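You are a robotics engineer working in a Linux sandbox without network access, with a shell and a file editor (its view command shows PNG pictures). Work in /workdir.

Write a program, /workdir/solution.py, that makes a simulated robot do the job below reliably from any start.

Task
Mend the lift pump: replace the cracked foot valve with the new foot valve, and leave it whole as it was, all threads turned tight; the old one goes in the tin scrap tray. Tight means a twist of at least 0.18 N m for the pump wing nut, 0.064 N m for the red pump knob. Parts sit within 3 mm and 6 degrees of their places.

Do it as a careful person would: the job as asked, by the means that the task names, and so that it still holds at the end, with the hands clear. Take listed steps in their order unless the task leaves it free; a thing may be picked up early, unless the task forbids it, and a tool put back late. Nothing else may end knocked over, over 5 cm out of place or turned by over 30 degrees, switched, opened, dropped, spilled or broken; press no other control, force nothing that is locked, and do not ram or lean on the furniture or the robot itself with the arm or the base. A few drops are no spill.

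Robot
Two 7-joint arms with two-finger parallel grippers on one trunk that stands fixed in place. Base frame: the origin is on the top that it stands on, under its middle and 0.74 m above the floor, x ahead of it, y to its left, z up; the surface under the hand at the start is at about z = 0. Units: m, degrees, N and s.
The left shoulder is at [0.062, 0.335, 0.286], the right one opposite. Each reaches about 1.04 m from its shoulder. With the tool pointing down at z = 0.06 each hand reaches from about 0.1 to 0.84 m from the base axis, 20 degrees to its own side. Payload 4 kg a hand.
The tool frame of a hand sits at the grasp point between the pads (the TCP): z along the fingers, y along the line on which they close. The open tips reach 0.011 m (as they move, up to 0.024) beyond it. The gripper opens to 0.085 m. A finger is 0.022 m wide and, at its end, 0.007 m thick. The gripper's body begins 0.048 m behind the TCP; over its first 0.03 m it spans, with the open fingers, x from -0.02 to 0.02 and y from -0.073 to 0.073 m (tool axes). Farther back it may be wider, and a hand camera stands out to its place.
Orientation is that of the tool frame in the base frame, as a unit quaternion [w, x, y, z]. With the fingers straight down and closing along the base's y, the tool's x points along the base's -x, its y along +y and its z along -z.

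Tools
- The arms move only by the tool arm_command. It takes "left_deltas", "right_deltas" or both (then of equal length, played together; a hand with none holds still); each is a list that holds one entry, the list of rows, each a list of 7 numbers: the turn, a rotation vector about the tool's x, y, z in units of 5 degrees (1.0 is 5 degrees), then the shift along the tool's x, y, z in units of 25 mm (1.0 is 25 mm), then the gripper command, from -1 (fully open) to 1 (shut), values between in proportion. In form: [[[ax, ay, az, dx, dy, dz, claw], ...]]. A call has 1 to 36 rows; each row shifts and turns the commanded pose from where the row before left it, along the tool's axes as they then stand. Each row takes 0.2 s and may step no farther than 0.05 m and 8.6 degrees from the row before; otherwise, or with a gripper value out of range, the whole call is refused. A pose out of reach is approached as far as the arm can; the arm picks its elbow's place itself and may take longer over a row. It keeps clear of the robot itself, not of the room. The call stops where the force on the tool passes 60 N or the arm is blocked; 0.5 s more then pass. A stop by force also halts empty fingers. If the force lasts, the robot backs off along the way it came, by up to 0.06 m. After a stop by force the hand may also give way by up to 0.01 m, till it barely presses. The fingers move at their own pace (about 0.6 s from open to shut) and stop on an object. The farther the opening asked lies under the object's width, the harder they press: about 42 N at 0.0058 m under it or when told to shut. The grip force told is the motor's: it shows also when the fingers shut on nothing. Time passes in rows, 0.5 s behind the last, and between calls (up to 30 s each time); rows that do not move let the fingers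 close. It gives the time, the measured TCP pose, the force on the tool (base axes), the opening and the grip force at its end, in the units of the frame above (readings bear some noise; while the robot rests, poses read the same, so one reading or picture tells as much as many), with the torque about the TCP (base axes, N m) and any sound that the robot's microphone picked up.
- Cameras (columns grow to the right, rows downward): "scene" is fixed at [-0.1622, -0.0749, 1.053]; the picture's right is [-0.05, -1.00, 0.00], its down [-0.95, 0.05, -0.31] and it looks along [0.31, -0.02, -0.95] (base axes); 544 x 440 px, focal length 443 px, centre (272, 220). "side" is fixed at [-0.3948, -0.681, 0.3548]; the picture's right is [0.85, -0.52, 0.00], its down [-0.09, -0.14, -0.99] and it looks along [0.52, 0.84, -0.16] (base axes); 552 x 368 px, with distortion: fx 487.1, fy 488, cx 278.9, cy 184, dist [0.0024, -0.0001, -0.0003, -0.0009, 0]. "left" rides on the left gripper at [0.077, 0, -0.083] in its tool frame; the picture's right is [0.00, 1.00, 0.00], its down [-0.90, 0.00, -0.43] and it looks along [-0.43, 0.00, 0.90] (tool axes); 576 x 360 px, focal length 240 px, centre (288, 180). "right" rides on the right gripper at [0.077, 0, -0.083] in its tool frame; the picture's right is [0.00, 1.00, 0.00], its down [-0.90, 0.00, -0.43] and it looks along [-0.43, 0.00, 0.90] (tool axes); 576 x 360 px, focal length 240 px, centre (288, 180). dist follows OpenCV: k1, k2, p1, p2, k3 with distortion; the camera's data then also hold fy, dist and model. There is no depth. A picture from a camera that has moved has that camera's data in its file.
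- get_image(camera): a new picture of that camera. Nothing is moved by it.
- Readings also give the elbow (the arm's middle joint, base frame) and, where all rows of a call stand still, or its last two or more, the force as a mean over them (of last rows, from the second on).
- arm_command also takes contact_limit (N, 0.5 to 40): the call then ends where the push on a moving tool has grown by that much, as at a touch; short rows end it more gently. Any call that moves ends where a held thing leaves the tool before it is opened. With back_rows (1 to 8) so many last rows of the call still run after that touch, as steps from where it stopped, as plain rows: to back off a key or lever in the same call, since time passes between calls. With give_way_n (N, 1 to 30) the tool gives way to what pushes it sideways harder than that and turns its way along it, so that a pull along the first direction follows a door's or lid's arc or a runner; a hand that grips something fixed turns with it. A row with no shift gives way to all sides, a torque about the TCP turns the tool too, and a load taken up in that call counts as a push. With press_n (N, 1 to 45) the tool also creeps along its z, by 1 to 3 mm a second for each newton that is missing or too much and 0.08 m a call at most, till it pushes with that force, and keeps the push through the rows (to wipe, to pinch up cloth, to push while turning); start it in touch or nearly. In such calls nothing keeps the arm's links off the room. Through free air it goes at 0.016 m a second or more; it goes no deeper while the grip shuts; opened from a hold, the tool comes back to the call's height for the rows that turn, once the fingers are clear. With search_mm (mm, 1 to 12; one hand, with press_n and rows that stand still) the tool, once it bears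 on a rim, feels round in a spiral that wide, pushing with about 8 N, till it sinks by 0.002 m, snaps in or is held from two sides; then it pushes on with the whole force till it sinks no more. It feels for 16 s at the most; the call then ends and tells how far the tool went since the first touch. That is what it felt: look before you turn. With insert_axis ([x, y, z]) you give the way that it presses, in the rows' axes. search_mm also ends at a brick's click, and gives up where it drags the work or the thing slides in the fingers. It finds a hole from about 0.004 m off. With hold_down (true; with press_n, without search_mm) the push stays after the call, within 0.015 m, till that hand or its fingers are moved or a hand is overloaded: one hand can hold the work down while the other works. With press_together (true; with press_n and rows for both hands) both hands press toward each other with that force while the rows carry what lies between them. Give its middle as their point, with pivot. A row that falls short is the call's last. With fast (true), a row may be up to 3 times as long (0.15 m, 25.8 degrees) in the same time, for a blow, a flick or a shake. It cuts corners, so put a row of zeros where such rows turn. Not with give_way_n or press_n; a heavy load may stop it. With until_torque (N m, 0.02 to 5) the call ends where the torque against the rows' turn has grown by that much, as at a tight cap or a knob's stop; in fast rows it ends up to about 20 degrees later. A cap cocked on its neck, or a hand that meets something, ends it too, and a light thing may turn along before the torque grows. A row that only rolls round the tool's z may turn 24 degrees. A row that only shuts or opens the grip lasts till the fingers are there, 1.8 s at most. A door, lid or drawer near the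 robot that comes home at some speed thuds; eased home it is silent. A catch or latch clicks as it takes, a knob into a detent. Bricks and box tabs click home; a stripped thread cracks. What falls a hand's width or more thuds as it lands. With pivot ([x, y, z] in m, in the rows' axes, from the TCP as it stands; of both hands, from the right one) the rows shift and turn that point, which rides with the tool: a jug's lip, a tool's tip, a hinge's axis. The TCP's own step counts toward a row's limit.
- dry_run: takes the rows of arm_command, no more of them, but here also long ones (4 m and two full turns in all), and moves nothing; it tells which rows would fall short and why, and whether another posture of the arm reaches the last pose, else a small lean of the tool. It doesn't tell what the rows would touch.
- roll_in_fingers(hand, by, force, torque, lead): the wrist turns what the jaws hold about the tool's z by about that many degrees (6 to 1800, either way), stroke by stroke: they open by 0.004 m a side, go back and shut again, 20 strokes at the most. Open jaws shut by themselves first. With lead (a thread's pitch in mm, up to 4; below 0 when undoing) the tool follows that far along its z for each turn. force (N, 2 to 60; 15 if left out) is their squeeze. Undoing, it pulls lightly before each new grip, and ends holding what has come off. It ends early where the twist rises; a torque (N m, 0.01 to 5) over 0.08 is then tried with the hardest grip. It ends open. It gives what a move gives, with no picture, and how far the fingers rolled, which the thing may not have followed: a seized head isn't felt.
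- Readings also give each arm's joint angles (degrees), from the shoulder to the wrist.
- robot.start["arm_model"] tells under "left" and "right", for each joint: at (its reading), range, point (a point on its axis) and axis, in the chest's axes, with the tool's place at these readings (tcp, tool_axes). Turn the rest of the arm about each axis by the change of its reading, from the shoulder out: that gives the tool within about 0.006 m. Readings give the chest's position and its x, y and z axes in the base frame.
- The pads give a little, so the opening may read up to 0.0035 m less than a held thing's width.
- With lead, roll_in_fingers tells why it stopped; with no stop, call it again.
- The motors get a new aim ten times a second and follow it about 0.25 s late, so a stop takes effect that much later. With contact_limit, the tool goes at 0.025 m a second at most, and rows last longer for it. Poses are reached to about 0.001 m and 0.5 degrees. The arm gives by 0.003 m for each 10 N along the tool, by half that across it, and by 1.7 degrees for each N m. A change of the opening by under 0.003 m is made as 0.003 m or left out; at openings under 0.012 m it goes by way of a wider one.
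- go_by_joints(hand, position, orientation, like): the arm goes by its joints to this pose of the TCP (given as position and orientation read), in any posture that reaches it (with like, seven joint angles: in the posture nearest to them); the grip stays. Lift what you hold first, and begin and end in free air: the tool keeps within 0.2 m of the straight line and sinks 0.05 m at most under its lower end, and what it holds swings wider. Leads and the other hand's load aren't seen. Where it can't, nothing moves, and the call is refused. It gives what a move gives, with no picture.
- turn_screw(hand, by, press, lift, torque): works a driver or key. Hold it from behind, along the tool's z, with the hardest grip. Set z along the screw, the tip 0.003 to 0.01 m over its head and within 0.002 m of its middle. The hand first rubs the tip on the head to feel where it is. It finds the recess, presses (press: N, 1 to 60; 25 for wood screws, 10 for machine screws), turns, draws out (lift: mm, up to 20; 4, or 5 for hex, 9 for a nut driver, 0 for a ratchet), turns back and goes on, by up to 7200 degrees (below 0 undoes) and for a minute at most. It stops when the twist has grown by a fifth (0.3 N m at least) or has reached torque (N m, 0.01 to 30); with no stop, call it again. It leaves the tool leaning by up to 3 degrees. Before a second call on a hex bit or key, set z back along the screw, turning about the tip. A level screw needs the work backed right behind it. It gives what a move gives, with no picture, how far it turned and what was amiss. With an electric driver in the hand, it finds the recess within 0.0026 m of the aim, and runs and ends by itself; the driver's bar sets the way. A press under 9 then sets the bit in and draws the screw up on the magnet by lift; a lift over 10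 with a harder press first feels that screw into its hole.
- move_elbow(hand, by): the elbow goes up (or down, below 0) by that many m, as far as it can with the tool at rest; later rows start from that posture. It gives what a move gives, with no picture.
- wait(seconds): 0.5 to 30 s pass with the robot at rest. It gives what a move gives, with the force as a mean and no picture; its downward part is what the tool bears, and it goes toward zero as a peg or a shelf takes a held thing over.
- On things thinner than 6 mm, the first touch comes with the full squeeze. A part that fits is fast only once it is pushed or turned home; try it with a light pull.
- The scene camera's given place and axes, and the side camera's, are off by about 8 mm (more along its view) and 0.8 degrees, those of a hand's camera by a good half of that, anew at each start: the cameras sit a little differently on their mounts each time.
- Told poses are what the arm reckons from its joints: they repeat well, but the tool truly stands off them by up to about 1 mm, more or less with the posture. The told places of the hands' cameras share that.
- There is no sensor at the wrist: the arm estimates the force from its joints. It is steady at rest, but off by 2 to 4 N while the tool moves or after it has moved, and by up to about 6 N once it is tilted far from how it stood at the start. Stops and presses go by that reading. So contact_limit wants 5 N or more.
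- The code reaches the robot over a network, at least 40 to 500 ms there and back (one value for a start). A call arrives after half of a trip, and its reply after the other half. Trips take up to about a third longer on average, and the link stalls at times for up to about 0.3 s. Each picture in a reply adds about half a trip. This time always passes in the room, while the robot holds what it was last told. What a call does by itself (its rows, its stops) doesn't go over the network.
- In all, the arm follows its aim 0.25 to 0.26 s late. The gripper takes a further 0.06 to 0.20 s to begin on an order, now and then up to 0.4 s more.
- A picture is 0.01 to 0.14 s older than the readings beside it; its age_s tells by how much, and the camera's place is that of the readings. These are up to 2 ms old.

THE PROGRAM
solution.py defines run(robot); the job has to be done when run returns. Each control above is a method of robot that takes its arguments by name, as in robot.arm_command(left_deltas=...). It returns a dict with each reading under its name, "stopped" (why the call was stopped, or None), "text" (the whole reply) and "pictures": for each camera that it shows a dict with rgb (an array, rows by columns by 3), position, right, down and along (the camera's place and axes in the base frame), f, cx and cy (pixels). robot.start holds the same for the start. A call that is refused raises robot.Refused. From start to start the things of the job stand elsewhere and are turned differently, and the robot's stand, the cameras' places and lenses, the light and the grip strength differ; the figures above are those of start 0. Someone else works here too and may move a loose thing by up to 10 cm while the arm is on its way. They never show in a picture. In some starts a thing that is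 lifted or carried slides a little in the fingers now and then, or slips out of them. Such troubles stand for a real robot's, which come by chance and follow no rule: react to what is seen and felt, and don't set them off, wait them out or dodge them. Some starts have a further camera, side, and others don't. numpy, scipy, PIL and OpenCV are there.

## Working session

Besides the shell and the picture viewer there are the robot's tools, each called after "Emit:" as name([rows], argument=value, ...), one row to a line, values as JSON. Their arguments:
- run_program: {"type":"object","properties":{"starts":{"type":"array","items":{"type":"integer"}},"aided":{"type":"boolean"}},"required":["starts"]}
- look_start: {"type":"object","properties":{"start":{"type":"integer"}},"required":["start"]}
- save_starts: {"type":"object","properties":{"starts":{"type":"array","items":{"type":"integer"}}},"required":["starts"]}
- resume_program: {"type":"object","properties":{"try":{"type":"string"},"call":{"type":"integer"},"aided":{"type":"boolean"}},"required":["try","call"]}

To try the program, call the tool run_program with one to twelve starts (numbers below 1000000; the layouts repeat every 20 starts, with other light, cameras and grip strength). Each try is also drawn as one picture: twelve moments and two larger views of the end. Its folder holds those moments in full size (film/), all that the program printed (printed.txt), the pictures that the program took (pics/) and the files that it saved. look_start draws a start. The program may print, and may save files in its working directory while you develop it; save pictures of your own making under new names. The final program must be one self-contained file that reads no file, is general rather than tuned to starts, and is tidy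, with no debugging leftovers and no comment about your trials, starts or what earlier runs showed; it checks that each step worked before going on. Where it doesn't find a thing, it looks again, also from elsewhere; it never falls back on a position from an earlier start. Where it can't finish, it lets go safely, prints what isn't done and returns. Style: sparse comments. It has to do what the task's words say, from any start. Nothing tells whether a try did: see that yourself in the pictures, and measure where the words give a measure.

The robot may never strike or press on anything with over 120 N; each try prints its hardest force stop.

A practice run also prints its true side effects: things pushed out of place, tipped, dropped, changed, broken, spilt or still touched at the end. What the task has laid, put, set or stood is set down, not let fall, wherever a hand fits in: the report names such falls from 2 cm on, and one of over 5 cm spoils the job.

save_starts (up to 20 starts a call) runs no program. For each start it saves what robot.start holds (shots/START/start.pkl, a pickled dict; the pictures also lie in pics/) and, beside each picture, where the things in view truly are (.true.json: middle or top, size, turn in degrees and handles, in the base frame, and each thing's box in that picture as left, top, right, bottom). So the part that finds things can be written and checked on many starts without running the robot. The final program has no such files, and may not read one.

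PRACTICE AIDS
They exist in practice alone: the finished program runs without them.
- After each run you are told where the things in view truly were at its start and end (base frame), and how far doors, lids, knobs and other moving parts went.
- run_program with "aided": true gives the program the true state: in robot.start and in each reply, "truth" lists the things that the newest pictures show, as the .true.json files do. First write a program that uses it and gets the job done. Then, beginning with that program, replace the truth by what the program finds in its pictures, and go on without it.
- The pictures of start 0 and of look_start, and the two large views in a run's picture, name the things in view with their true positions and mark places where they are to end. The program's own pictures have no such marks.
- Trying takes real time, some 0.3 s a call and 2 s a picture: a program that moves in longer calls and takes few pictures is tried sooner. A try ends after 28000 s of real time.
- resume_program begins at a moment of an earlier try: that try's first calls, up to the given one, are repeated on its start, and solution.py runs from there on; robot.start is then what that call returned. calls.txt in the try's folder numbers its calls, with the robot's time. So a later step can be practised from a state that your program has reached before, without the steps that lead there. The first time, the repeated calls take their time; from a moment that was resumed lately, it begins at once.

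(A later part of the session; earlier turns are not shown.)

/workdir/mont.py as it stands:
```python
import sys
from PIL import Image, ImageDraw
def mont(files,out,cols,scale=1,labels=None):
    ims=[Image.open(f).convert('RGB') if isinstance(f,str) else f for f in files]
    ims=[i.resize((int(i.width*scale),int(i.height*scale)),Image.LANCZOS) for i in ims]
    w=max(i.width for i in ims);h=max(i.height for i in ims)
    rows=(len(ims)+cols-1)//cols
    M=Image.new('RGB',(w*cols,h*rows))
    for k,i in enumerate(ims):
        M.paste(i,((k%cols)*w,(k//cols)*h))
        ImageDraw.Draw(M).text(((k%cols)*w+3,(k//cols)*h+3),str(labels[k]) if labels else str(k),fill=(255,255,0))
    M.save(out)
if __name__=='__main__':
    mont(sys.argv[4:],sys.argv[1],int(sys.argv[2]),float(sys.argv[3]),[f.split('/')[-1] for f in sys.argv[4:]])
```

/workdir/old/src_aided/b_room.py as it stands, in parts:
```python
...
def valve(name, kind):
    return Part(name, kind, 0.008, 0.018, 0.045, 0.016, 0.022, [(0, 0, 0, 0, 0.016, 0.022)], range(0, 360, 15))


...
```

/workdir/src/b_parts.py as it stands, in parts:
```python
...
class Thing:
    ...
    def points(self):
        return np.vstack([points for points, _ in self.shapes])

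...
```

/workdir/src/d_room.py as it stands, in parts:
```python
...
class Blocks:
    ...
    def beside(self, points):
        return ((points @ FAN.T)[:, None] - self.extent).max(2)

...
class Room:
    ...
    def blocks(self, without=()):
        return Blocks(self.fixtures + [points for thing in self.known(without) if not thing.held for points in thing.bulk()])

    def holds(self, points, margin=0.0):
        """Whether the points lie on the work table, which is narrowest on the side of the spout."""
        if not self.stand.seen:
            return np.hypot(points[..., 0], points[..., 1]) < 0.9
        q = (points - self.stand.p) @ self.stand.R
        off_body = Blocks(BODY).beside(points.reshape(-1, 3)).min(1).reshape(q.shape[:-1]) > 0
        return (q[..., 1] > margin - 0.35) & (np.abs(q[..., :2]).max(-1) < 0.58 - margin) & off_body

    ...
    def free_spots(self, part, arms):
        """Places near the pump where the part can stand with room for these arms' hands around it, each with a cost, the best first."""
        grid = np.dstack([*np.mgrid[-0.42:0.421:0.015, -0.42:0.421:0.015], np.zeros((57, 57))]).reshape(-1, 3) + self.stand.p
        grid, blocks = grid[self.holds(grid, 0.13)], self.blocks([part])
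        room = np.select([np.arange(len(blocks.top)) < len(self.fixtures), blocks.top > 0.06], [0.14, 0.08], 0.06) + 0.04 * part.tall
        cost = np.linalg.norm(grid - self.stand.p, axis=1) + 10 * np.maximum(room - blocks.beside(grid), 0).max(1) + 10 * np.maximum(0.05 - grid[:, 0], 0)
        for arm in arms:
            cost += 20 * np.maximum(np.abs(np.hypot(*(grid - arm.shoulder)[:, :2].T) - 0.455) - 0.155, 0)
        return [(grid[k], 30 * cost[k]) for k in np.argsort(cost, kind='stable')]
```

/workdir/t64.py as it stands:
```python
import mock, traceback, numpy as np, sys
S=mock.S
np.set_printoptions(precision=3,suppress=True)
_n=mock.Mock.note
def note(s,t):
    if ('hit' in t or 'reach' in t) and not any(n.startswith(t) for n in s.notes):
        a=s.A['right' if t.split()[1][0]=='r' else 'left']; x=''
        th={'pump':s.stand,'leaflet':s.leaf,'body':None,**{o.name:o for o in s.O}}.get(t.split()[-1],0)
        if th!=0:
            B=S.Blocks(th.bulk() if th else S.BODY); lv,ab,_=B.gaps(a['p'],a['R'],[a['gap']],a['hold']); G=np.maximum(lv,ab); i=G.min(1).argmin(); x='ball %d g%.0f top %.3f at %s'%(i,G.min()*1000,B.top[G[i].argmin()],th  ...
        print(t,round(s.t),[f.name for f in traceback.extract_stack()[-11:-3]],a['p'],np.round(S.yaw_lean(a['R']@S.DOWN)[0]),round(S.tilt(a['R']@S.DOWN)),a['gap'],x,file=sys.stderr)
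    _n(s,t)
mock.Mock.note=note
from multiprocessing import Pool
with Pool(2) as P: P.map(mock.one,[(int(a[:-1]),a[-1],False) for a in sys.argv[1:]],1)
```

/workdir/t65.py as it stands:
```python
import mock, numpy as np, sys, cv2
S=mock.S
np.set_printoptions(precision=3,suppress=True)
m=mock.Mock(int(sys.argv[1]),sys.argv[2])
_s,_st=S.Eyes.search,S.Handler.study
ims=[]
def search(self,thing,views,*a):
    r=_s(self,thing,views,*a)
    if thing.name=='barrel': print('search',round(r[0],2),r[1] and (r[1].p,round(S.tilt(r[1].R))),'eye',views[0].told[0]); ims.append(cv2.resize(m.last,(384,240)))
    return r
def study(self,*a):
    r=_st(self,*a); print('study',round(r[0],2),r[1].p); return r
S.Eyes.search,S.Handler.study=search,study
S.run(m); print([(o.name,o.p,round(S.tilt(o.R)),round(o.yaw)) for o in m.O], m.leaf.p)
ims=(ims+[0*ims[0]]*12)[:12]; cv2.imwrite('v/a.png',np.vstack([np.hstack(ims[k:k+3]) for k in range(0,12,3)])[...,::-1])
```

View /workdir/v/s.png

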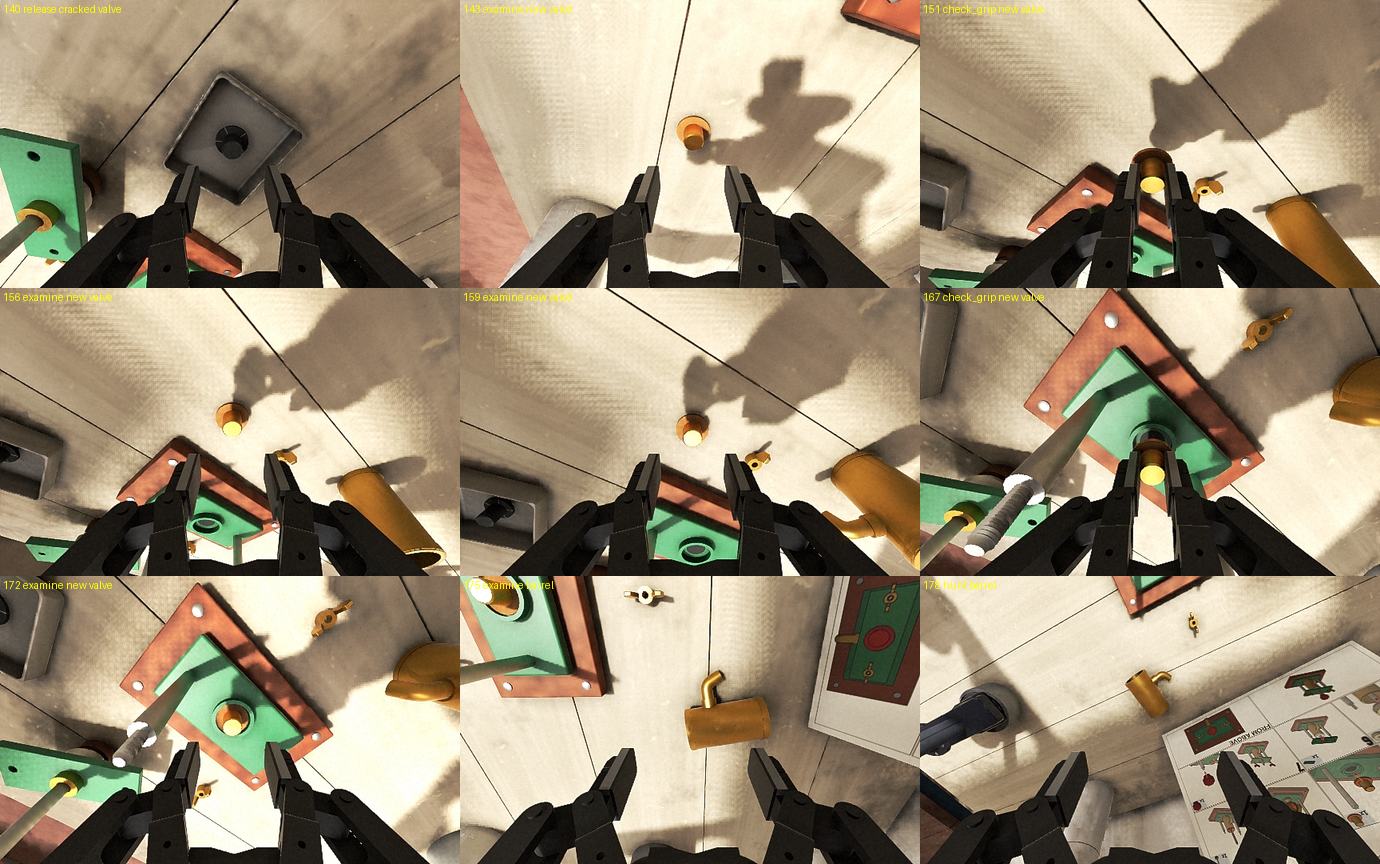

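```bash
cd /workdir && timeout 560 python3 mock.py "range(400,408)" dms 2>&1 | cut -c1-260; python3 build.py final && cp solution.py old/final_065.py && rm -rf old/src_065 && cp -r src old/src_065 && diff old/final_061.py solution.py; python3 -m pyflakes solution.py 2>/dev/null
```

```text
401 OK t533 p56 c283 g12 28s  ['drop barrel 0', 'moved new[0.3  0.06 0.  ]'] the barrel slipped out | 
400 OK t522 p52 c276 g11 35s  ['drop plunger 89', 'moved leaflet[-0.    0.28  0.  ]'] the plunger slipped out | 
402 OK t514 p56 c279 g12 43s ['hit r barrel t278'] ['drop plunger 89', 'moved plunger[-0.23  0.1   0.  ]'] the plunger slipped out | 
403 OK t519 p57 c281 g12 39s  ['drop plunger 89', 'moved n2[ 0.11 -0.14  0.  ]'] the plunger slipped out | 
404 OK t526 p57 c289 g13 25s  ['moved n1[-0.07  0.1   0.  ]', 'drop n2 0'] the cover does not go home | the second wing nut slipped out | 
406 OK t599 p64 c315 g13 28s  ['drop new 112', 'moved n2[0.12 0.17 0.  ]'] the new valve slipped out | 
405 OK t819 p97 c443 g18 53s ['hit r barrel t246', 'hit l barrel t469'] ['moved n2[0.15 0.01 0.  ]', 'drop new 180'] the new valve slipped out | 
407 OK t572 p60 c308 g13 26s ['hit r barrel t316'] ['drop n1 117', 'moved n1[0.06 0.13 0.  ]'] the first wing nut slipped out | 
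229a230,231
> # A nut beside its stud is farther off than this; one on it seems less far off, even if a wing mirrors the green cover.
> ON_STUD = 0.008
299a302,304
>     def turned_round(self, yaws):
>         return [self.posed(self.p, spun(yaw) @ self.R) for yaw in yaws]
> 
351c356
<     `sway` from what tilt it rights itself, `sure` what match tells it from all else.
---
>     `sway` from what tilt it rights itself, `sure` what match tells it from all else, `leeway` how far off it may seem without having moved.
353c358
<     sway, sure = 30, 0.5
---
>     sway, sure, leeway, threaded = 30, 0.5, 0.004, False
443c448
<         self.undone = 0.0  # degrees up its thread; None when it is off
---
>         self.threaded, self.undone = True, 0.0  # degrees up its thread
447c452,456
<         return 0.056 if self.undone is None else 0.034
---
>         return 0.034 if self.threaded else 0.056
> 
>     @property
>     def leeway(self):
>         return ON_STUD if self.threaded else Part.leeway
460,461c469
<         self.seen = apart(self.p, self.at_home(stand).p) < 0.004
<         self.undone = THREAD - 70 if self.seen else None
---
>         self.seen = self.threaded = apart(self.p, self.at_home(stand).p) < ON_STUD
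1003c1011
<                 if score > (LIKELY if apart(found.p, part.p) < 0.004 else part.sure):
---
>                 if score > (LIKELY if apart(found.p, part.p) < part.leeway else part.sure):
1036d1043
<         guesses = [part.posed(part.p, spun(yaw) @ part.R) for yaw in ((0, 30, 60, 90, -30, -60) if isinstance(part, Nut) and part.stands else (0,))]
1038,1041c1045,1052
<         score, found = self.eyes.best([self.eyes.fit(guess, views, moves) for guess in guesses[:1]], views)
<         if score < CLEAR and len(guesses) > 1:
<             score, found = self.eyes.best([self.eyes.fit(guess, views, moves) for guess in guesses], views)
<         part.seen = score > (LIKELY if apart(found.p, part.p) < 0.004 else CLEAR)
---
>         score, found = self.eyes.best([self.eyes.fit(part, views, moves)], views)
>         guesses = []
>         if part.stands and isinstance(part, Nut) and score < CLEAR:
>             guesses = part.turned_round((30, 60, 90, -30, -60))
>         elif part.stands and isinstance(part, Barrel):  # its round body fits wherever the spout points
>             guesses = [self.eyes.best(found.turned_round(range(0, 360, 10)), views)[1]]
>         score, found = self.eyes.best([found] + [self.eyes.fit(guess, views, moves) for guess in guesses], views)
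>         part.seen = score > (LIKELY if apart(found.p, part.p) < part.leeway else CLEAR)
1266c1277
<             nut.R = self.eyes.best([nut.posed(nut.p, nut.R @ spun(yaw)) for yaw in range(-90, 90, 10)], views)[1].R
---
>             nut.R = self.eyes.best(nut.turned_round(range(-90, 90, 10)), views)[1].R
1300,1301c1311,1312
<         if apart(nut.p, self.home(nut)) > 0.004 or nut.p[2] < COVER_Z - 0.01:
<             nut.undone = None
---
>         if apart(nut.p, self.home(nut)) > ON_STUD or nut.p[2] < COVER_Z - 0.01:
>             nut.threaded = False
1347c1358
<                     nut.undone = None
---
>                     nut.threaded = False
1354c1365
<         self.park(self.unscrew(part) if getattr(part, 'undone', None) is not None else self.take(part))
---
>         self.park(self.unscrew(part) if part.threaded else self.take(part))
1460a1472
>         nut.undone = THREAD - 70
1469c1481
<                     nut.undone = THREAD - 70
---
>                     nut.threaded = True
1477c1489
<         """Spins the nut down with the fingertips; returns whether it came to bear."""
---
>         """Spins the nut down with the fingertips, step by step near its seat or after a touch; returns whether it came to bear."""
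1479c1491
<         by, push = 90 - BEHIND, 0
---
>         by, push, wary = 90 - BEHIND, 0, 0
1482,1484c1494,1496
<             if len(run):
<                 arm.follow([stop(a) for a in run], contact_limit=14)
<                 by = run[arm.rows_done - 1]
---
>             if len(run) and wary <= 0:
>                 touched = bool(arm.follow([stop(a) for a in run], contact_limit=14))
>                 by, wary = run[arm.rows_done - 1] + 20 * touched, 3 * touched
1486c1498
<                 by -= 20
---
>                 by, wary = by - 20, wary - 1
1513c1525
<         if nut.undone is None:
---
>         if not nut.threaded:
```

```bash
cd /workdir && sed -n 40,48p mock.py | cut -c1-260; sed 's/\[(int(a\[:-1\]),a\[-1\],False) for a in sys.argv\[1:\]\]/[(int(a),"dms",False) for a in sys.argv[1:]]/' t64.py > t70.py && timeout 280 python3 t70.py 402 407 405 2>&1 | cut -c1-330; mkdir -p /tmp/oldm && cd /tmp/oldm && rm -rf * && cp /workdir/mock.py . && cp -r /workdir/old/src_062 src && ln -s /workdir/shots shots && mkdir v && timeout 280 python3 mock.py "[402,407,405]" dms | cut -c1-200
```

```text
        a=s.A[k]; tip=a['p']+a['R'][:,2]*.024
        for t in [s.stand,s.tray,s.leaf,*s.O,None]:
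            if t is not None and (t is a['hold'] or (isinstance(t,S.Part) and S.apart(t.p+t.R[:,2]*t.waist,tip)<.035) or (t is s.stand and S.apart(t.p,tip)<.1) or (t is s.O[2] and S.apart(t.p,tip)<.1)): continue
            B=S.Blocks(t.bulk() if t else S.BODY); lv,ab,_=B.gaps(a['p'],a['R'],[a['gap']],a['hold'])
            if np.maximum(lv,ab).min()<-.006 and not(t is s.tray and a['hold'] is s.O[4]): s.note('hit %s %s'%(k[0],t.name if t else 'body'))
    def go_by_joints(s,hand,position,orientation,like):
        w,x,y,z=orientation; a=s.A[hand]; a.update(p=np.array(position),R=Rot.from_quat([x,y,z,w]).as_matrix()); s.t+=3.5; s.reach(hand); s.hit(hand)
        if a['hold']: a['hold'].pose=a['hold'].pose_in(a['p'],a['R'])
        return s.rep()
hit r barrel 316 ['attempt', 'fasten', 'start_thread', 'fetch', 'take', 'grip', 'go', 'follow'] [0.413 0.012 0.062] -52.0 14 0.056 ball 11 g-10 top 0.120 at [0.455 0.09  0.03 ]
407 OK t572 p60 c308 g13 28s ['hit r barrel t316'] ['drop n1 117', 'moved n1[0.06 0.13 0.  ]'] the first wing nut slipped out | 
hit r barrel 278 ['run', 'attempt', 'close', 'fetch', 'take', 'pull', 'go', 'follow'] [0.342 0.081 0.099] -150.0 25 0.038 ball 22 g-25 top 0.120 at [0.21  0.005 0.03 ]
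402 OK t514 p56 c279 g12 43s ['hit r barrel t278'] ['drop plunger 89', 'moved plunger[-0.23  0.1   0.  ]'] the plunger slipped out | 
hit r barrel 246 ['run', 'attempt', 'seat', 'fetch', 'park', 'stand_up', 'travel', 'follow'] [ 0.339 -0.272  0.075] 105.0 65 0.018 ball 21 g-13 top 0.065 at [ 0.375 -0.31   0.   ]
hit l barrel 469 ['run', 'attempt', 'seat', 'fetch', 'take', 'grip', 'go', 'follow'] [ 0.334 -0.276  0.098] 27.0 25 0.04499999999999999 ball 14 g-8 top 0.090 at [ 0.375 -0.31   0.   ]
405 OK t819 p97 c443 g18 51s ['hit r barrel t246', 'hit l barrel t469'] ['moved n2[0.15 0.01 0.  ]', 'drop new 180'] the new valve slipped out | 
407 OK t572 p60 c308 g13 27s ['hit r barrel t316'] ['drop n1 117', 'moved n1[0.06 0.13 0.  ]'] the first wing nut slipped out | 
402 OK t514 p56 c279 g12 39s ['hit r barrel t278'] ['drop plunger 89', 'moved plunger[-0.23  0.1   0.  ]'] the plunger slipped out | 
405 OK t819 p97 c443 g18 43s ['hit r barrel t246', 'hit l barrel t469'] ['moved n2[0.15 0.01 0.  ]', 'drop new 180'] the new valve slipped out | 
```

```bash
cd /workdir && python3 - <<'E'
s=open('src/d_room.py').read()
a="        grid, blocks = grid[self.holds(grid, 0.13)], self.blocks([part])\n"
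b="""        blocks, radius = self.blocks([part]), np.hypot(*part.points[:, :2].T).max()
        grid = grid[self.holds(grid, 0.13) & (blocks.beside(grid).min(1) > radius + 0.015)]
"""
assert s.count(a)==1; open('src/d_room.py','w').write(s.replace(a,b))
E
timeout 570 python3 mock.py "[405]+list(range(408,433))" dms 2>&1 | cut -c1-230
```

```text
408 OK t506 p53 c269 g12 21s  ['drop n2 0', 'moved n2[0.12 0.08 0.  ]'] the second wing nut slipped out | 
405 OK t649 p68 c343 g14 28s  ['moved n2[0.15 0.01 0.  ]', 'drop new 180'] the new valve slipped out | 
409 ['n1', 'n2', 'plunger', 'new', 'n1 loose', 'n2 loose', 'old'] t225 p25 c108 g3 11s  ['drop plunger 89'] the plunger slipped out | Stopped, as the plunger is nowhere to be seen. 
411 OK t519 p56 c282 g13 22s ['hit r n2 t322'] ['drop new 0', 'moved n2[-0.02  0.16  0.  ]'] the new valve slipped out | 
410 OK t554 p63 c308 g13 42s ['hit l scrap tray t275', 'hit l scrap tray t276', 'hit l scrap tray t276', 'hit l scrap tray t276'] ['drop plunger 89', 'moved n2[ 0.04 -0.19  0.  ]'] the plunger slipped out | 
412 OK t512 p53 c273 g12 23s  ['drop n1 0', 'moved n2[0.15 0.15 0.  ]'] the first wing nut slipped out | 
413 OK t474 p48 c250 g11 19s  ['moved n1[-0.05  0.13  0.  ]'] 
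414 OK t480 p48 c262 g12 20s  ['drop n2 0'] the second wing nut slipped out | 
415 OK t574 p63 c309 g13 31s  ['drop n1 89', 'moved plunger[ 0.31 -0.02  0.  ]'] the first wing nut slipped out | 
416 OK t616 p68 c330 g14 34s  ['drop n1 117', 'moved plunger[ 0.24 -0.08  0.  ]'] the first wing nut slipped out | 
417 OK t452 p45 c237 g10 18s  ['moved n1[0.04 0.2  0.  ]'] 
418 OK t426 p40 c226 g10 16s   
420 OK t479 p50 c258 g11 23s  ['drop old 0', 'moved n2[0.15 0.16 0.  ]'] the cracked valve slipped out | 
419 OK t557 p64 c306 g13 43s  ['drop barrel 180', 'moved plunger[0.24 0.05 0.  ]'] the barrel slipped out | 
421 OK t476 p48 c259 g12 20s  ['drop n2 0'] the second wing nut slipped out | 
422 OK t456 p44 c244 g11 19s  ['drop old 0', 'moved old[ 0.06 -0.11  0.  ]'] the cracked valve slipped out | 
423 OK t512 p56 c282 g13 22s  ['drop n1 0', 'moved n2[-0.12 -0.09  0.  ]'] the first wing nut slipped out | 
424 OK t463 p45 c247 g11 19s  ['drop n1 0', 'moved leaflet[0.14 0.27 0.  ]'] the first wing nut slipped out | 
425 OK t665 p80 c373 g16 38s ['hit r leaflet t271'] ['drop new 180', 'moved n2[0.22 0.13 0.  ]'] the new valve slipped out | 
426 OK t580 p67 c319 g14 36s  ['moved n1[0.03 0.18 0.  ]', 'drop barrel 180'] the barrel slipped out | 
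427 OK t471 p48 c259 g11 22s  ['drop n2 89', 'moved leaflet[0.04 0.29 0.  ]'] the second wing nut slipped out | 
428 OK t577 p63 c308 g13 31s  ['drop barrel 89', 'moved n1[-0.06  0.15  0.  ]'] the barrel slipped out | 
429 OK t462 p48 c249 g11 20s  ['moved n2[0.11 0.15 0.  ]'] 
430 OK t557 p64 c303 g12 45s ['hit r leaflet t166'] ['drop plunger 89', 'moved new[0.05 0.2  0.  ]'] the plunger slipped out | 
431 OK t629 p70 c333 g14 41s ['hit r leaflet t188'] ['drop barrel 89', 'moved plunger[0.38 0.23 0.  ]'] the barrel slipped out | 
432 OK t534 p59 c296 g13 26s  ['moved plunger[-0.2   0.15  0.  ]', 'drop n1 89'] the first wing nut slipped out | 
```

```bash
cd /workdir && sed -e "s/m=mock.Mock(int(sys.argv\[1\]),sys.argv\[2\])/m=mock.Mock(int(sys.argv[1]),sys.argv[2])/; s/thing.name=='barrel'/thing.name=='plunger'/" t65.py > t71.py && python3 t71.py 409 dms 2>&1 | cut -c1-400; timeout 400 python3 t70.py 410 411 425 430 431 2>&1 | grep -v " OK " | cut -c1-260 | awk '!s[$1$2$3$4]++'
```

```text
Trying again: the plunger slipped out
search 0 None eye [ 0.301 -0.019  0.403]
search 0 None eye [0.295 0.114 0.403]
search 0 None eye [0.182 0.042 0.403]
search 0 None eye [-0.104  0.143  1.348]
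search -0.08 (array([ 0.297, -0.059,  0.041]), 90) eye [0.266 0.255 0.403]
search 0 None eye [0.404 0.188 0.403]
search 0 None eye [0.41  0.064 0.403]
search 0 None eye [ 0.51  -0.054  0.403]
search 0 None eye [ 0.303 -0.141  0.403]
search 0 None eye [ 0.367 -0.282  0.403]
Stopped, as the plunger is nowhere to be seen. Not done: take off the plunger; take off the barrel; put the cracked valve in the tray; put in the new valve; put in the barrel; put on the plunger and cover; tighten the first wing nut; tighten the second wing nut; take the hand away.
[('n1', array([0.33 , 0.005, 0.   ]), 0, -180), ('n2', array([ 0.33, -0.07,  0.  ]), 0, -135), ('plunger', array([0.259, 0.046, 0.044]), 90, -48), ('barrel', array([0.21 , 0.005, 0.03 ]), 0, -90), ('old', array([0.21 , 0.005, 0.03 ]), 0, -90), ('new', array([ 0.199, -0.187,  0.   ]), 0, -90)] [ 0.542 -0.1    0.   ]
hit r n2 322 ['attempt', 'fasten', 'start_thread', 'fetch', 'take', 'grip', 'go', 'follow'] [0.33  0.005 0.027] -60.0 0 0.056 ball 8 g-7 top 0.011 at [0.369 0.024 0.   ]
hit l scrap tray 275 ['run', 'attempt', 'close', 'fetch', 'take', 'pull', 'go', 'follow'] [0.499 0.213 0.065] -112.0 25 0.038 
hit r leaflet 271 ['run', 'attempt', 'seat', 'fetch', 'take', 'grip', 'go', 'follow'] [ 0.35  -0.063  0.029] 120.0 12 0.04499999999999999 ball 15 g-6 top 0.033 at [0.505 0.006 0.   ]
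hit r leaflet 166 ['run', 'run', 'attempt', 'take_off', 'take', 'pull', 'go', 'follow'] [ 0.654 -0.001  0.049] -119.0 0 0.038 ball 26 g-18 top 0.033 at [ 0.409 -0.248  0.   ]
hit r leaflet 188 ['run', 'run', 'attempt', 'take_off', 'take', 'grip', 'go', 'follow'] [ 0.371 -0.057  0.037] -4.0 0 0.065 ball 14 g-11 top 0.033 at [ 0.5   -0.019  0.   ]
```

View /workdir/v/a.png

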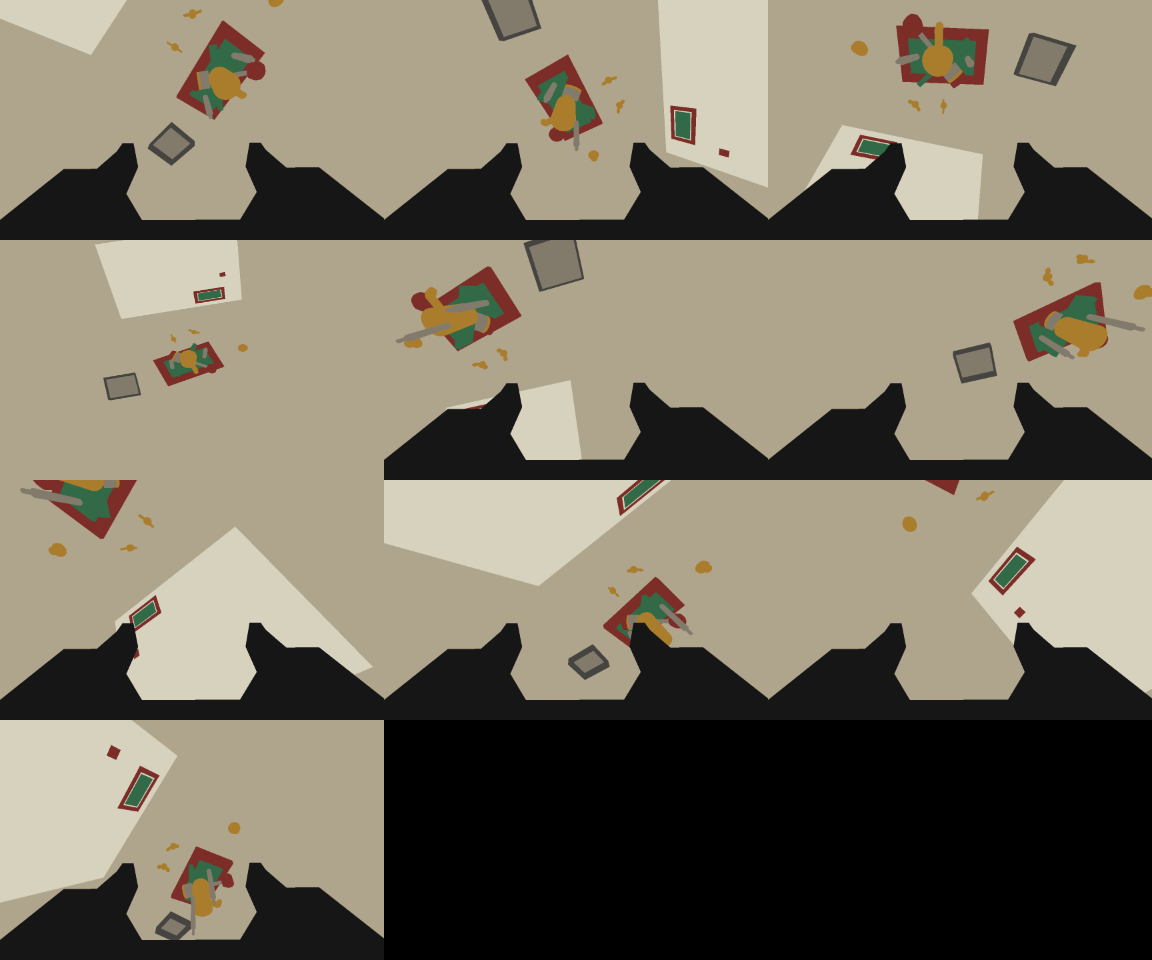

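```bash
cd /workdir && rm -f ex_shots.pkl ex2_shots.pkl && python3 build.py final && cp solution.py old/final_065.py && rm -rf old/src_065 && cp -r src old/src_065 && grep -cE "truth|pickle|open\(|log\('" solution.py; wc -l solution.py
```

```text
0
1574 solution.py
```

Emit:
run_program(starts=[288,289,290,291,292,293,294,295,296,297,298,299], aided=false)

```text
start 288: the program ran to its end; ended at 488 s after 294 calls; force stops 0; side effects: none; picture: runs/065_start288/film.png
truly, at the start (base frame, m): new foot valve middle [0.23, -0.228, 0.011], turned -1.0 degrees; pump barrel middle [0.24, 0.155, 0.075], turned -90.0 degrees; pump plunger middle [0.26, 0.155, 0.119], turned -90.0 degrees; white rod guide middle [0.26, 0.155, 0.123], turned -90.0 degrees; pump cover middle [0.26, 0.155, 0.142], turned -90.0 degrees; pump wing nut middle [0.26, 0.211, 0.153], turned -90.0 degrees; pump wing nut middle [0.26, 0.099, 0.153], turned -90.0 degrees; red pump knob middle [0.26, 0.155, 0.195], turned -90.0 degrees; tin scrap tray top [0.271, 0.398, 0.004], turned -69.0 degrees; leaflet middle [0.561, 0.188, 0.133], turned -84.0 degrees
truly, at the end (base frame, m): pump barrel middle [0.241, 0.155, 0.075], turned -91.0 degrees; pump plunger middle [0.26, 0.155, 0.119], turned -90.0 degrees; white rod guide middle [0.26, 0.155, 0.123], turned -90.0 degrees; pump cover middle [0.26, 0.156, 0.142], turned -90.0 degrees; pump wing nut middle [0.26, 0.211, 0.153], turned -86.0 degrees; pump wing nut middle [0.26, 0.099, 0.153], turned -77.0 degrees; red pump knob middle [0.26, 0.155, 0.195], turned -90.0 degrees; cracked foot valve middle [0.276, 0.397, 0.015], turned -135.0 degrees; tin scrap tray top [0.271, 0.398, 0.004], turned -69.0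 degrees
The pump is mended.

start 289: the program ran to its end; ended at 529 s after 294 calls; force stops 0; side effects: none; picture: runs/065_start289/film.png
truly, at the start (base frame, m): new foot valve middle [0.199, -0.187, 0.011], turned 149.0 degrees; pump barrel middle [0.19, 0.005, 0.075], turned -90.0 degrees; pump plunger middle [0.21, 0.005, 0.119], turned -90.0 degrees; white rod guide middle [0.21, 0.005, 0.123], turned -90.0 degrees; pump cover middle [0.21, 0.005, 0.142], turned -90.0 degrees; pump wing nut middle [0.21, 0.061, 0.153], turned -90.0 degrees; pump wing nut middle [0.21, -0.051, 0.153], turned -90.0 degrees; red pump knob middle [0.21, 0.005, 0.195], turned -90.0 degrees; tin scrap tray top [0.209, 0.237, 0.004], turned -102.0 degrees; leaflet middle [0.542, -0.1, 0.133], turned -102.0 degrees; tin scrap tray middle [0.209, 0.237, 0.012], turned -102.0 degrees
truly, at the end (base frame, m): new foot valve middle [0.211, 0.004, 0.041], turned -142.0 degrees; pump barrel middle [0.191, 0.004, 0.075], turned -88.0 degrees; pump plunger middle [0.211, 0.004, 0.119], turned -90.0 degrees; white rod guide middle [0.21, 0.005, 0.123], turned -85.0 degrees; pump cover middle [0.21, 0.005, 0.142], turned -90.0 degrees; pump wing nut middle [0.21, 0.061, 0.153], turned -87.0 degrees; pump wing nut middle [0.21, -0.051, 0.153], turned -87.0 degrees; red pump knob middle [0.211, 0.004, 0.195], turned -90.0 degrees; cracked foot valve middle [0.209, 0.245, 0.015], turned -135.0 degrees; tin scrap tray top [0.209, 0.237, 0.004], turned -102.0 degrees; leaflet middle [0.542, -0.1, 0.133], turned -102.0 degrees
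The pump is mended.

start 290: the program ran to its end; ended at 544 s after 274 calls; force stops 0; side effects: none; picture: runs/065_start290/film.png
truly, at the start (base frame, m): new foot valve middle [0.328, -0.032, 0.011], turned 100.0 degrees; pump barrel middle [0.355, 0.11, 0.075], turned -180.0 degrees; pump plunger middle [0.355, 0.09, 0.119], turned 180.0 degrees; white rod guide middle [0.355, 0.09, 0.123], turned 180.0 degrees; pump cover middle [0.355, 0.09, 0.142], turned -180.0 degrees; pump wing nut middle [0.411, 0.09, 0.153], turned -180.0 degrees; pump wing nut middle [0.299, 0.09, 0.153], turned -180.0 degrees; red pump knob middle [0.355, 0.09, 0.195], turned 180.0 degrees; tin scrap tray top [0.563, 0.173, 0.004], turned -161.0 degrees; leaflet middle [0.409, -0.248, 0.133], turned -170.0 degrees; tin scrap tray middle [0.563, 0.173, 0.012], turned -161.0 degrees
truly, at the end (base frame, m): new foot valve middle [0.354, 0.09, 0.041], turned 102.0 degrees; pump barrel middle [0.355, 0.109, 0.075], turned 179.0 degrees; pump plunger middle [0.355, 0.09, 0.119], turned -180.0 degrees; white rod guide middle [0.355, 0.09, 0.123], turned -180.0 degrees; pump cover middle [0.355, 0.09, 0.142], turned -180.0 degrees; pump wing nut middle [0.411, 0.09, 0.153], turned 144.0 degrees; pump wing nut middle [0.299, 0.09, 0.153], turned -167.0 degrees; red pump knob middle [0.355, 0.09, 0.195], turned -180.0 degrees; cracked foot valve middle [0.561, 0.173, 0.015], turned 165.0 degrees; tin scrap tray top [0.563, 0.173, 0.004], turned -161.0 degrees; leaflet middle [0.409, -0.248, 0.133], turned -170.0 degrees
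The pump is mended.

start 291: the program ran to its end; ended at 521 s after 291 calls; force stops 0; side effects: none; picture: runs/065_start291/film.png
truly, at the start (base frame, m): new foot valve middle [0.166, -0.283, 0.011], turned 30.0 degrees; pump barrel middle [0.19, 0.005, 0.075], turned -90.0 degrees; pump plunger middle [0.21, 0.005, 0.119], turned -90.0 degrees; white rod guide middle [0.21, 0.005, 0.123], turned -90.0 degrees; pump cover middle [0.21, 0.005, 0.142], turned -90.0 degrees; pump wing nut middle [0.21, 0.061, 0.153], turned -90.0 degrees; pump wing nut middle [0.21, -0.051, 0.153], turned -90.0 degrees; red pump knob middle [0.21, 0.005, 0.195], turned -90.0 degrees; tin scrap tray top [0.259, 0.219, 0.004], turned -95.0 degrees; leaflet middle [0.5, -0.019, 0.133], turned -102.0 degrees; tin scrap tray middle [0.259, 0.219, 0.012], turned -95.0 degrees
truly, at the end (base frame, m): pump barrel middle [0.191, 0.005, 0.075], turned -91.0 degrees; pump plunger middle [0.21, 0.004, 0.119], turned -90.0 degrees; white rod guide middle [0.211, 0.005, 0.123], turned -90.0 degrees; pump cover middle [0.209, 0.005, 0.142], turned -90.0 degrees; pump wing nut middle [0.21, 0.061, 0.153], turned -86.0 degrees; pump wing nut middle [0.21, -0.051, 0.153], turned -75.0 degrees; red pump knob middle [0.21, 0.004, 0.195], turned -90.0 degrees; cracked foot valve middle [0.266, 0.217, 0.015], turned -90.0 degrees; tin scrap tray top [0.259, 0.219, 0.004], turned -95.0 degrees
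The pump is mended.

start 292: the program ran to its end; ended at 562 s after 317 calls; force stops 0; side effects: none; picture: runs/065_start292/film.png
truly, at the start (base frame, m): new foot valve middle [0.275, -0.266, 0.011], turned -162.0 degrees; pump barrel middle [0.19, 0.005, 0.075], turned -90.0 degrees; pump plunger middle [0.21, 0.005, 0.119], turned -90.0 degrees; white rod guide middle [0.21, 0.005, 0.123], turned -90.0 degrees; pump cover middle [0.21, 0.005, 0.142], turned -90.0 degrees; pump wing nut middle [0.21, 0.061, 0.153], turned -90.0 degrees; pump wing nut middle [0.21, -0.051, 0.153], turned -90.0 degrees; red pump knob middle [0.21, 0.005, 0.195], turned -90.0 degrees; tin scrap tray top [0.164, 0.176, 0.004], turned -77.0 degrees; leaflet middle [0.572, -0.074, 0.133], turned -96.0 degrees; tin scrap tray middle [0.164, 0.176, 0.012], turned -77.0 degrees
truly, at the end (base frame, m): new foot valve middle [0.21, 0.005, 0.041], turned -130.0 degrees; pump barrel middle [0.191, 0.005, 0.075], turned -92.0 degrees; pump plunger middle [0.211, 0.006, 0.119], turned -90.0 degrees; white rod guide middle [0.211, 0.005, 0.123], turned -90.0 degrees; pump cover middle [0.21, 0.006, 0.142], turned -91.0 degrees; pump wing nut middle [0.21, 0.061, 0.153], turned -78.0 degrees; pump wing nut middle [0.21, -0.051, 0.153], turned -77.0 degrees; red pump knob middle [0.211, 0.006, 0.195], turned -90.0 degrees; cracked foot valve middle [0.171, 0.178, 0.015], turned -150.0 degrees; tin scrap tray top [0.164, 0.176, 0.004], turned -77.0 degrees; leaflet middle [0.572, -0.074, 0.133], turned -96.0 degrees
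Trying again: the first wing nut slipped out
The pump is mended.

start 293: the program ran to its end; ended at 519 s after 311 calls; force stops 0; side effects: none; picture: runs/065_start293/film.png
truly, at the start (base frame, m): new foot valve middle [0.243, -0.303, 0.011], turned 83.0 degrees; pump barrel middle [0.19, 0.055, 0.075], turned -90.0 degrees; pump plunger middle [0.21, 0.055, 0.119], turned -90.0 degrees; white rod guide middle [0.21, 0.055, 0.123], turned -90.0 degrees; pump cover middle [0.21, 0.055, 0.142], turned -90.0 degrees; pump wing nut middle [0.21, 0.111, 0.153], turned -90.0 degrees; pump wing nut middle [0.21, -0.001, 0.153], turned -90.0 degrees; red pump knob middle [0.21, 0.055, 0.195], turned -90.0 degrees; tin scrap tray top [0.255, 0.273, 0.004], turned -98.0 degrees; tin scrap tray middle [0.255, 0.273, 0.012], turned -98.0 degrees; leaflet middle [0.512, -0.072, 0.133], turned -84.0 degrees
truly, at the end (base frame, m): new foot valve middle [0.211, 0.055, 0.041], turned 108.0 degrees; pump barrel middle [0.191, 0.056, 0.075], turned -90.0 degrees; pump plunger middle [0.21, 0.055, 0.119], turned -90.0 degrees; white rod guide middle [0.21, 0.055, 0.123], turned -90.0 degrees; pump cover middle [0.21, 0.055, 0.142], turned -90.0 degrees; pump wing nut middle [0.21, 0.111, 0.153], turned -95.0 degrees; pump wing nut middle [0.21, -0.001, 0.153], turned -75.0 degrees; red pump knob middle [0.21, 0.055, 0.195], turned -90.0 degrees; cracked foot valve middle [0.261, 0.276, 0.015], turned -90.0 degrees; tin scrap tray top [0.255, 0.273, 0.004], turned -98.0 degrees; leaflet middle [0.512, -0.072, 0.133], turned -84.0 degrees
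The pump is mended.

start 294: the program ran to its end; ended at 496 s after 289 calls; force stops 0; side effects: none; picture: runs/065_start294/film.png
truly, at the start (base frame, m): new foot valve middle [0.2, -0.189, 0.011], turned -24.0 degrees; pump barrel middle [0.14, 0.005, 0.075], turned -90.0 degrees; pump plunger middle [0.16, 0.005, 0.119], turned -90.0 degrees; pump cover middle [0.16, 0.005, 0.142], turned -90.0 degrees; pump wing nut middle [0.16, 0.061, 0.153], turned -90.0 degrees; pump wing nut middle [0.16, -0.051, 0.153], turned -90.0 degrees; red pump knob middle [0.16, 0.005, 0.195], turned -90.0 degrees; tin scrap tray top [0.171, 0.187, 0.004], turned 14.0 degrees; leaflet middle [0.563, -0.067, 0.133], turned -87.0 degrees; tin scrap tray middle [0.171, 0.187, 0.012], turned 14.0 degrees
truly, at the end (base frame, m): new foot valve middle [0.16, 0.004, 0.041], turned -55.0 degrees; pump barrel middle [0.141, 0.004, 0.075], turned -90.0 degrees; pump plunger middle [0.161, 0.005, 0.119], turned -90.0 degrees; white rod guide middle [0.161, 0.005, 0.123], turned -90.0 degrees; pump cover middle [0.16, 0.005, 0.142], turned -90.0 degrees; pump wing nut middle [0.16, 0.061, 0.153], turned -81.0 degrees; pump wing nut middle [0.16, -0.051, 0.153], turned -91.0 degrees; red pump knob middle [0.161, 0.005, 0.195], turned -90.0 degrees; cracked foot valve middle [0.174, 0.192, 0.015], turned -150.0 degrees; tin scrap tray top [0.171, 0.187, 0.004], turned 14.0 degrees; leaflet middle [0.563, -0.067, 0.133], turned -87.0 degrees
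The pump is mended.

start 295: the program ran to its end; ended at 571 s after 297 calls; force stops 0; side effects: none; picture: runs/065_start295/film.png
truly, at the start (base frame, m): new foot valve middle [0.095, -0.236, 0.011], turned -130.0 degrees; pump barrel middle [0.24, 0.105, 0.075], turned -90.0 degrees; pump plunger middle [0.26, 0.105, 0.119], turned -90.0 degrees; white rod guide middle [0.26, 0.105, 0.123], turned -90.0 degrees; pump cover middle [0.26, 0.105, 0.142], turned -90.0 degrees; pump wing nut middle [0.26, 0.161, 0.153], turned -90.0 degrees; pump wing nut middle [0.26, 0.049, 0.153], turned -90.0 degrees; red pump knob middle [0.26, 0.105, 0.195], turned -90.0 degrees; tin scrap tray top [0.295, 0.34, 0.004], turned -121.0 degrees; leaflet middle [0.554, 0.13, 0.133], turned -96.0 degrees; tin scrap tray middle [0.295, 0.34, 0.012], turned -121.0 degrees
truly, at the end (base frame, m): new foot valve middle [0.26, 0.105, 0.041], turned -114.0 degrees; pump barrel middle [0.241, 0.105, 0.075], turned -91.0 degrees; pump plunger middle [0.261, 0.106, 0.119], turned -90.0 degrees; white rod guide middle [0.261, 0.105, 0.123], turned -90.0 degrees; pump cover middle [0.261, 0.105, 0.142], turned -90.0 degrees; pump wing nut middle [0.26, 0.161, 0.153], turned 102.0 degrees; pump wing nut middle [0.26, 0.049, 0.153], turned -61.0 degrees; red pump knob middle [0.261, 0.106, 0.195], turned -90.0 degrees; cracked foot valve middle [0.299, 0.34, 0.015], turned -75.0 degrees; tin scrap tray top [0.295, 0.34, 0.004], turned -121.0 degrees
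The pump is mended.

start 296: the program ran to its end; ended at 608 s after 295 calls; force stops 0; side effects: none; picture: runs/065_start296/film.png
truly, at the start (base frame, m): new foot valve middle [0.156, -0.254, 0.011], turned 106.0 degrees; pump barrel middle [0.24, 0.105, 0.075], turned -90.0 degrees; pump plunger middle [0.26, 0.105, 0.119], turned -90.0 degrees; white rod guide middle [0.26, 0.105, 0.123], turned -90.0 degrees; pump cover middle [0.26, 0.105, 0.142], turned -90.0 degrees; pump wing nut middle [0.26, 0.161, 0.153], turned -90.0 degrees; pump wing nut middle [0.26, 0.049, 0.153], turned -90.0 degrees; red pump knob middle [0.26, 0.105, 0.195], turned -90.0 degrees; tin scrap tray top [0.325, 0.286, 0.004], turned -80.0 degrees; leaflet middle [0.574, 0.063, 0.133], turned -97.0 degrees; tin scrap tray middle [0.325, 0.286, 0.012], turned -80.0 degrees
truly, at the end (base frame, m): new foot valve middle [0.26, 0.105, 0.041], turned -108.0 degrees; pump barrel middle [0.241, 0.106, 0.075], turned -92.0 degrees; pump plunger middle [0.26, 0.105, 0.119], turned -90.0 degrees; white rod guide middle [0.26, 0.105, 0.123], turned -90.0 degrees; pump cover middle [0.26, 0.106, 0.142], turned -90.0 degrees; pump wing nut middle [0.26, 0.161, 0.153], turned -91.0 degrees; pump wing nut middle [0.26, 0.049, 0.153], turned -86.0 degrees; red pump knob middle [0.26, 0.105, 0.195], turned -90.0 degrees; cracked foot valve middle [0.326, 0.29, 0.015], turned -90.0 degrees; tin scrap tray top [0.325, 0.286, 0.004], turned -80.0 degrees
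The pump is mended.

start 297: the program ran to its end; ended at 506 s after 278 calls; force stops 0; side effects: none; picture: runs/065_start297/film.png
truly, at the start (base frame, m): new foot valve middle [0.344, -0.344, 0.011], turned 49.0 degrees; pump barrel middle [0.19, 0.105, 0.075], turned -90.0 degrees; pump plunger middle [0.21, 0.105, 0.119], turned -90.0 degrees; white rod guide middle [0.21, 0.105, 0.123], turned -90.0 degrees; pump cover middle [0.21, 0.105, 0.142], turned -90.0 degrees; pump wing nut middle [0.21, 0.161, 0.153], turned -90.0 degrees; pump wing nut middle [0.21, 0.049, 0.153], turned -90.0 degrees; red pump knob middle [0.21, 0.105, 0.195], turned -90.0 degrees; tin scrap tray top [0.227, 0.334, 0.004], turned -73.0 degrees; leaflet middle [0.586, 0.13, 0.133], turned -97.0 degrees
truly, at the end (base frame, m): new foot valve middle [0.21, 0.104, 0.041], turned 140.0 degrees; pump barrel middle [0.191, 0.105, 0.075], turned -91.0 degrees; pump plunger middle [0.211, 0.106, 0.119], turned -90.0 degrees; white rod guide middle [0.21, 0.105, 0.123], turned -90.0 degrees; pump cover middle [0.21, 0.106, 0.142], turned -90.0 degrees; pump wing nut middle [0.21, 0.161, 0.153], turned -79.0 degrees; pump wing nut middle [0.21, 0.049, 0.153], turned -81.0 degrees; red pump knob middle [0.211, 0.106, 0.195], turned -90.0 degrees; cracked foot valve middle [0.228, 0.331, 0.015], turned -105.0 degrees; tin scrap tray top [0.227, 0.334, 0.004], turned -73.0 degrees
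The pump is mended.

start 298: the program ran to its end; ended at 477 s after 279 calls; force stops 0; side effects: none; picture: runs/065_start298/film.png
truly, at the start (base frame, m): new foot valve middle [0.277, -0.169, 0.011], turned -117.0 degrees; pump barrel middle [0.19, 0.055, 0.075], turned -90.0 degrees; pump plunger middle [0.21, 0.055, 0.119], turned -90.0 degrees; white rod guide middle [0.21, 0.055, 0.123], turned -90.0 degrees; pump cover middle [0.21, 0.055, 0.142], turned -90.0 degrees; pump wing nut middle [0.21, 0.111, 0.153], turned -90.0 degrees; pump wing nut middle [0.21, -0.001, 0.153], turned -90.0 degrees; red pump knob middle [0.21, 0.055, 0.195], turned -90.0 degrees; tin scrap tray top [0.253, 0.253, 0.004], turned -104.0 degrees; leaflet middle [0.541, 0.071, 0.133], turned -102.0 degrees; tin scrap tray middle [0.253, 0.253, 0.012], turned -104.0 degrees
truly, at the end (base frame, m): new foot valve middle [0.211, 0.055, 0.041], turned -75.0 degrees; pump barrel middle [0.191, 0.055, 0.075], turned -92.0 degrees; pump plunger middle [0.211, 0.055, 0.119], turned -90.0 degrees; white rod guide middle [0.21, 0.055, 0.123], turned -90.0 degrees; pump cover middle [0.21, 0.055, 0.142], turned -90.0 degrees; pump wing nut middle [0.21, 0.111, 0.153], turned -63.0 degrees; pump wing nut middle [0.21, -0.001, 0.153], turned -51.0 degrees; red pump knob middle [0.211, 0.055, 0.195], turned -90.0 degrees; cracked foot valve middle [0.256, 0.254, 0.015], turned -105.0 degrees; tin scrap tray top [0.253, 0.253, 0.004], turned -104.0 degrees
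The pump is mended.

start 299: the program ran to its end; ended at 479 s after 278 calls; force stops 0; side effects: none; picture: runs/065_start299/film.png
truly, at the start (base frame, m): new foot valve middle [0.37, -0.152, 0.011], turned -3.0 degrees; pump barrel middle [0.24, 0.105, 0.075], turned -90.0 degrees; pump plunger middle [0.26, 0.105, 0.119], turned -90.0 degrees; pump cover middle [0.26, 0.105, 0.142], turned -90.0 degrees; pump wing nut middle [0.26, 0.161, 0.153], turned -90.0 degrees; pump wing nut middle [0.26, 0.049, 0.153], turned -90.0 degrees; red pump knob middle [0.26, 0.105, 0.195], turned -90.0 degrees; tin scrap tray top [0.353, 0.287, 0.004], turned -62.0 degrees; leaflet middle [0.615, 0.088, 0.133], turned -89.0 degrees; tin scrap tray middle [0.353, 0.287, 0.012], turned -62.0 degrees
truly, at the end (base frame, m): new foot valve middle [0.261, 0.104, 0.041], turned 28.0 degrees; pump barrel middle [0.24, 0.106, 0.075], turned -91.0 degrees; pump plunger middle [0.26, 0.104, 0.119], turned -90.0 degrees; white rod guide middle [0.26, 0.105, 0.123], turned -90.0 degrees; pump cover middle [0.26, 0.105, 0.142], turned -90.0 degrees; pump wing nut middle [0.26, 0.161, 0.153], turned -99.0 degrees; pump wing nut middle [0.26, 0.049, 0.153], turned -76.0 degrees; red pump knob middle [0.26, 0.104, 0.195], turned -90.0 degrees; cracked foot valve middle [0.36, 0.289, 0.015], turned -90.0 degrees; tin scrap tray top [0.354, 0.287, 0.004], turned -62.0 degrees
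The pump is mended.
```

```bash
cd /workdir && python3 - <<'E'
import glob,json,numpy as np
from mont import mont
from PIL import Image
f=[sorted(glob.glob('runs/065_start%d/film/*.png'%s))[-1] for s in range(288,300)]
mont(f,'v/end.png',4,0.7,list(range(288,300)))
ims=[];lab=[]
for s in(288,291):
    P=[x for x in sorted(glob.glob('runs/065_start%d/pics/*.png'%s)) if 155<int(x.split('/')[-1][:3])<215 and 'scene' not in x]
    print([x.split('/')[-1] for x in P]); ims+=P[2:10]; lab+=['%d %s'%(s,x.split('/')[-1]) for x in P[2:10]]
mont(ims,'v/valve.png',4,0.65,lab)
E
```

```text
['161_right.png', '164_right.png', '173_right.png', '178_right.png', '181_right.png', '190_right.png', '195_right.png', '199_right.png', '208_right.png', '211_right.png']
['160_right.png', '163_right.png', '172_right.png', '177_right.png', '181_right.png', '190_right.png', '196_right.png', '199_right.png', '208_right.png', '211_right.png']
```

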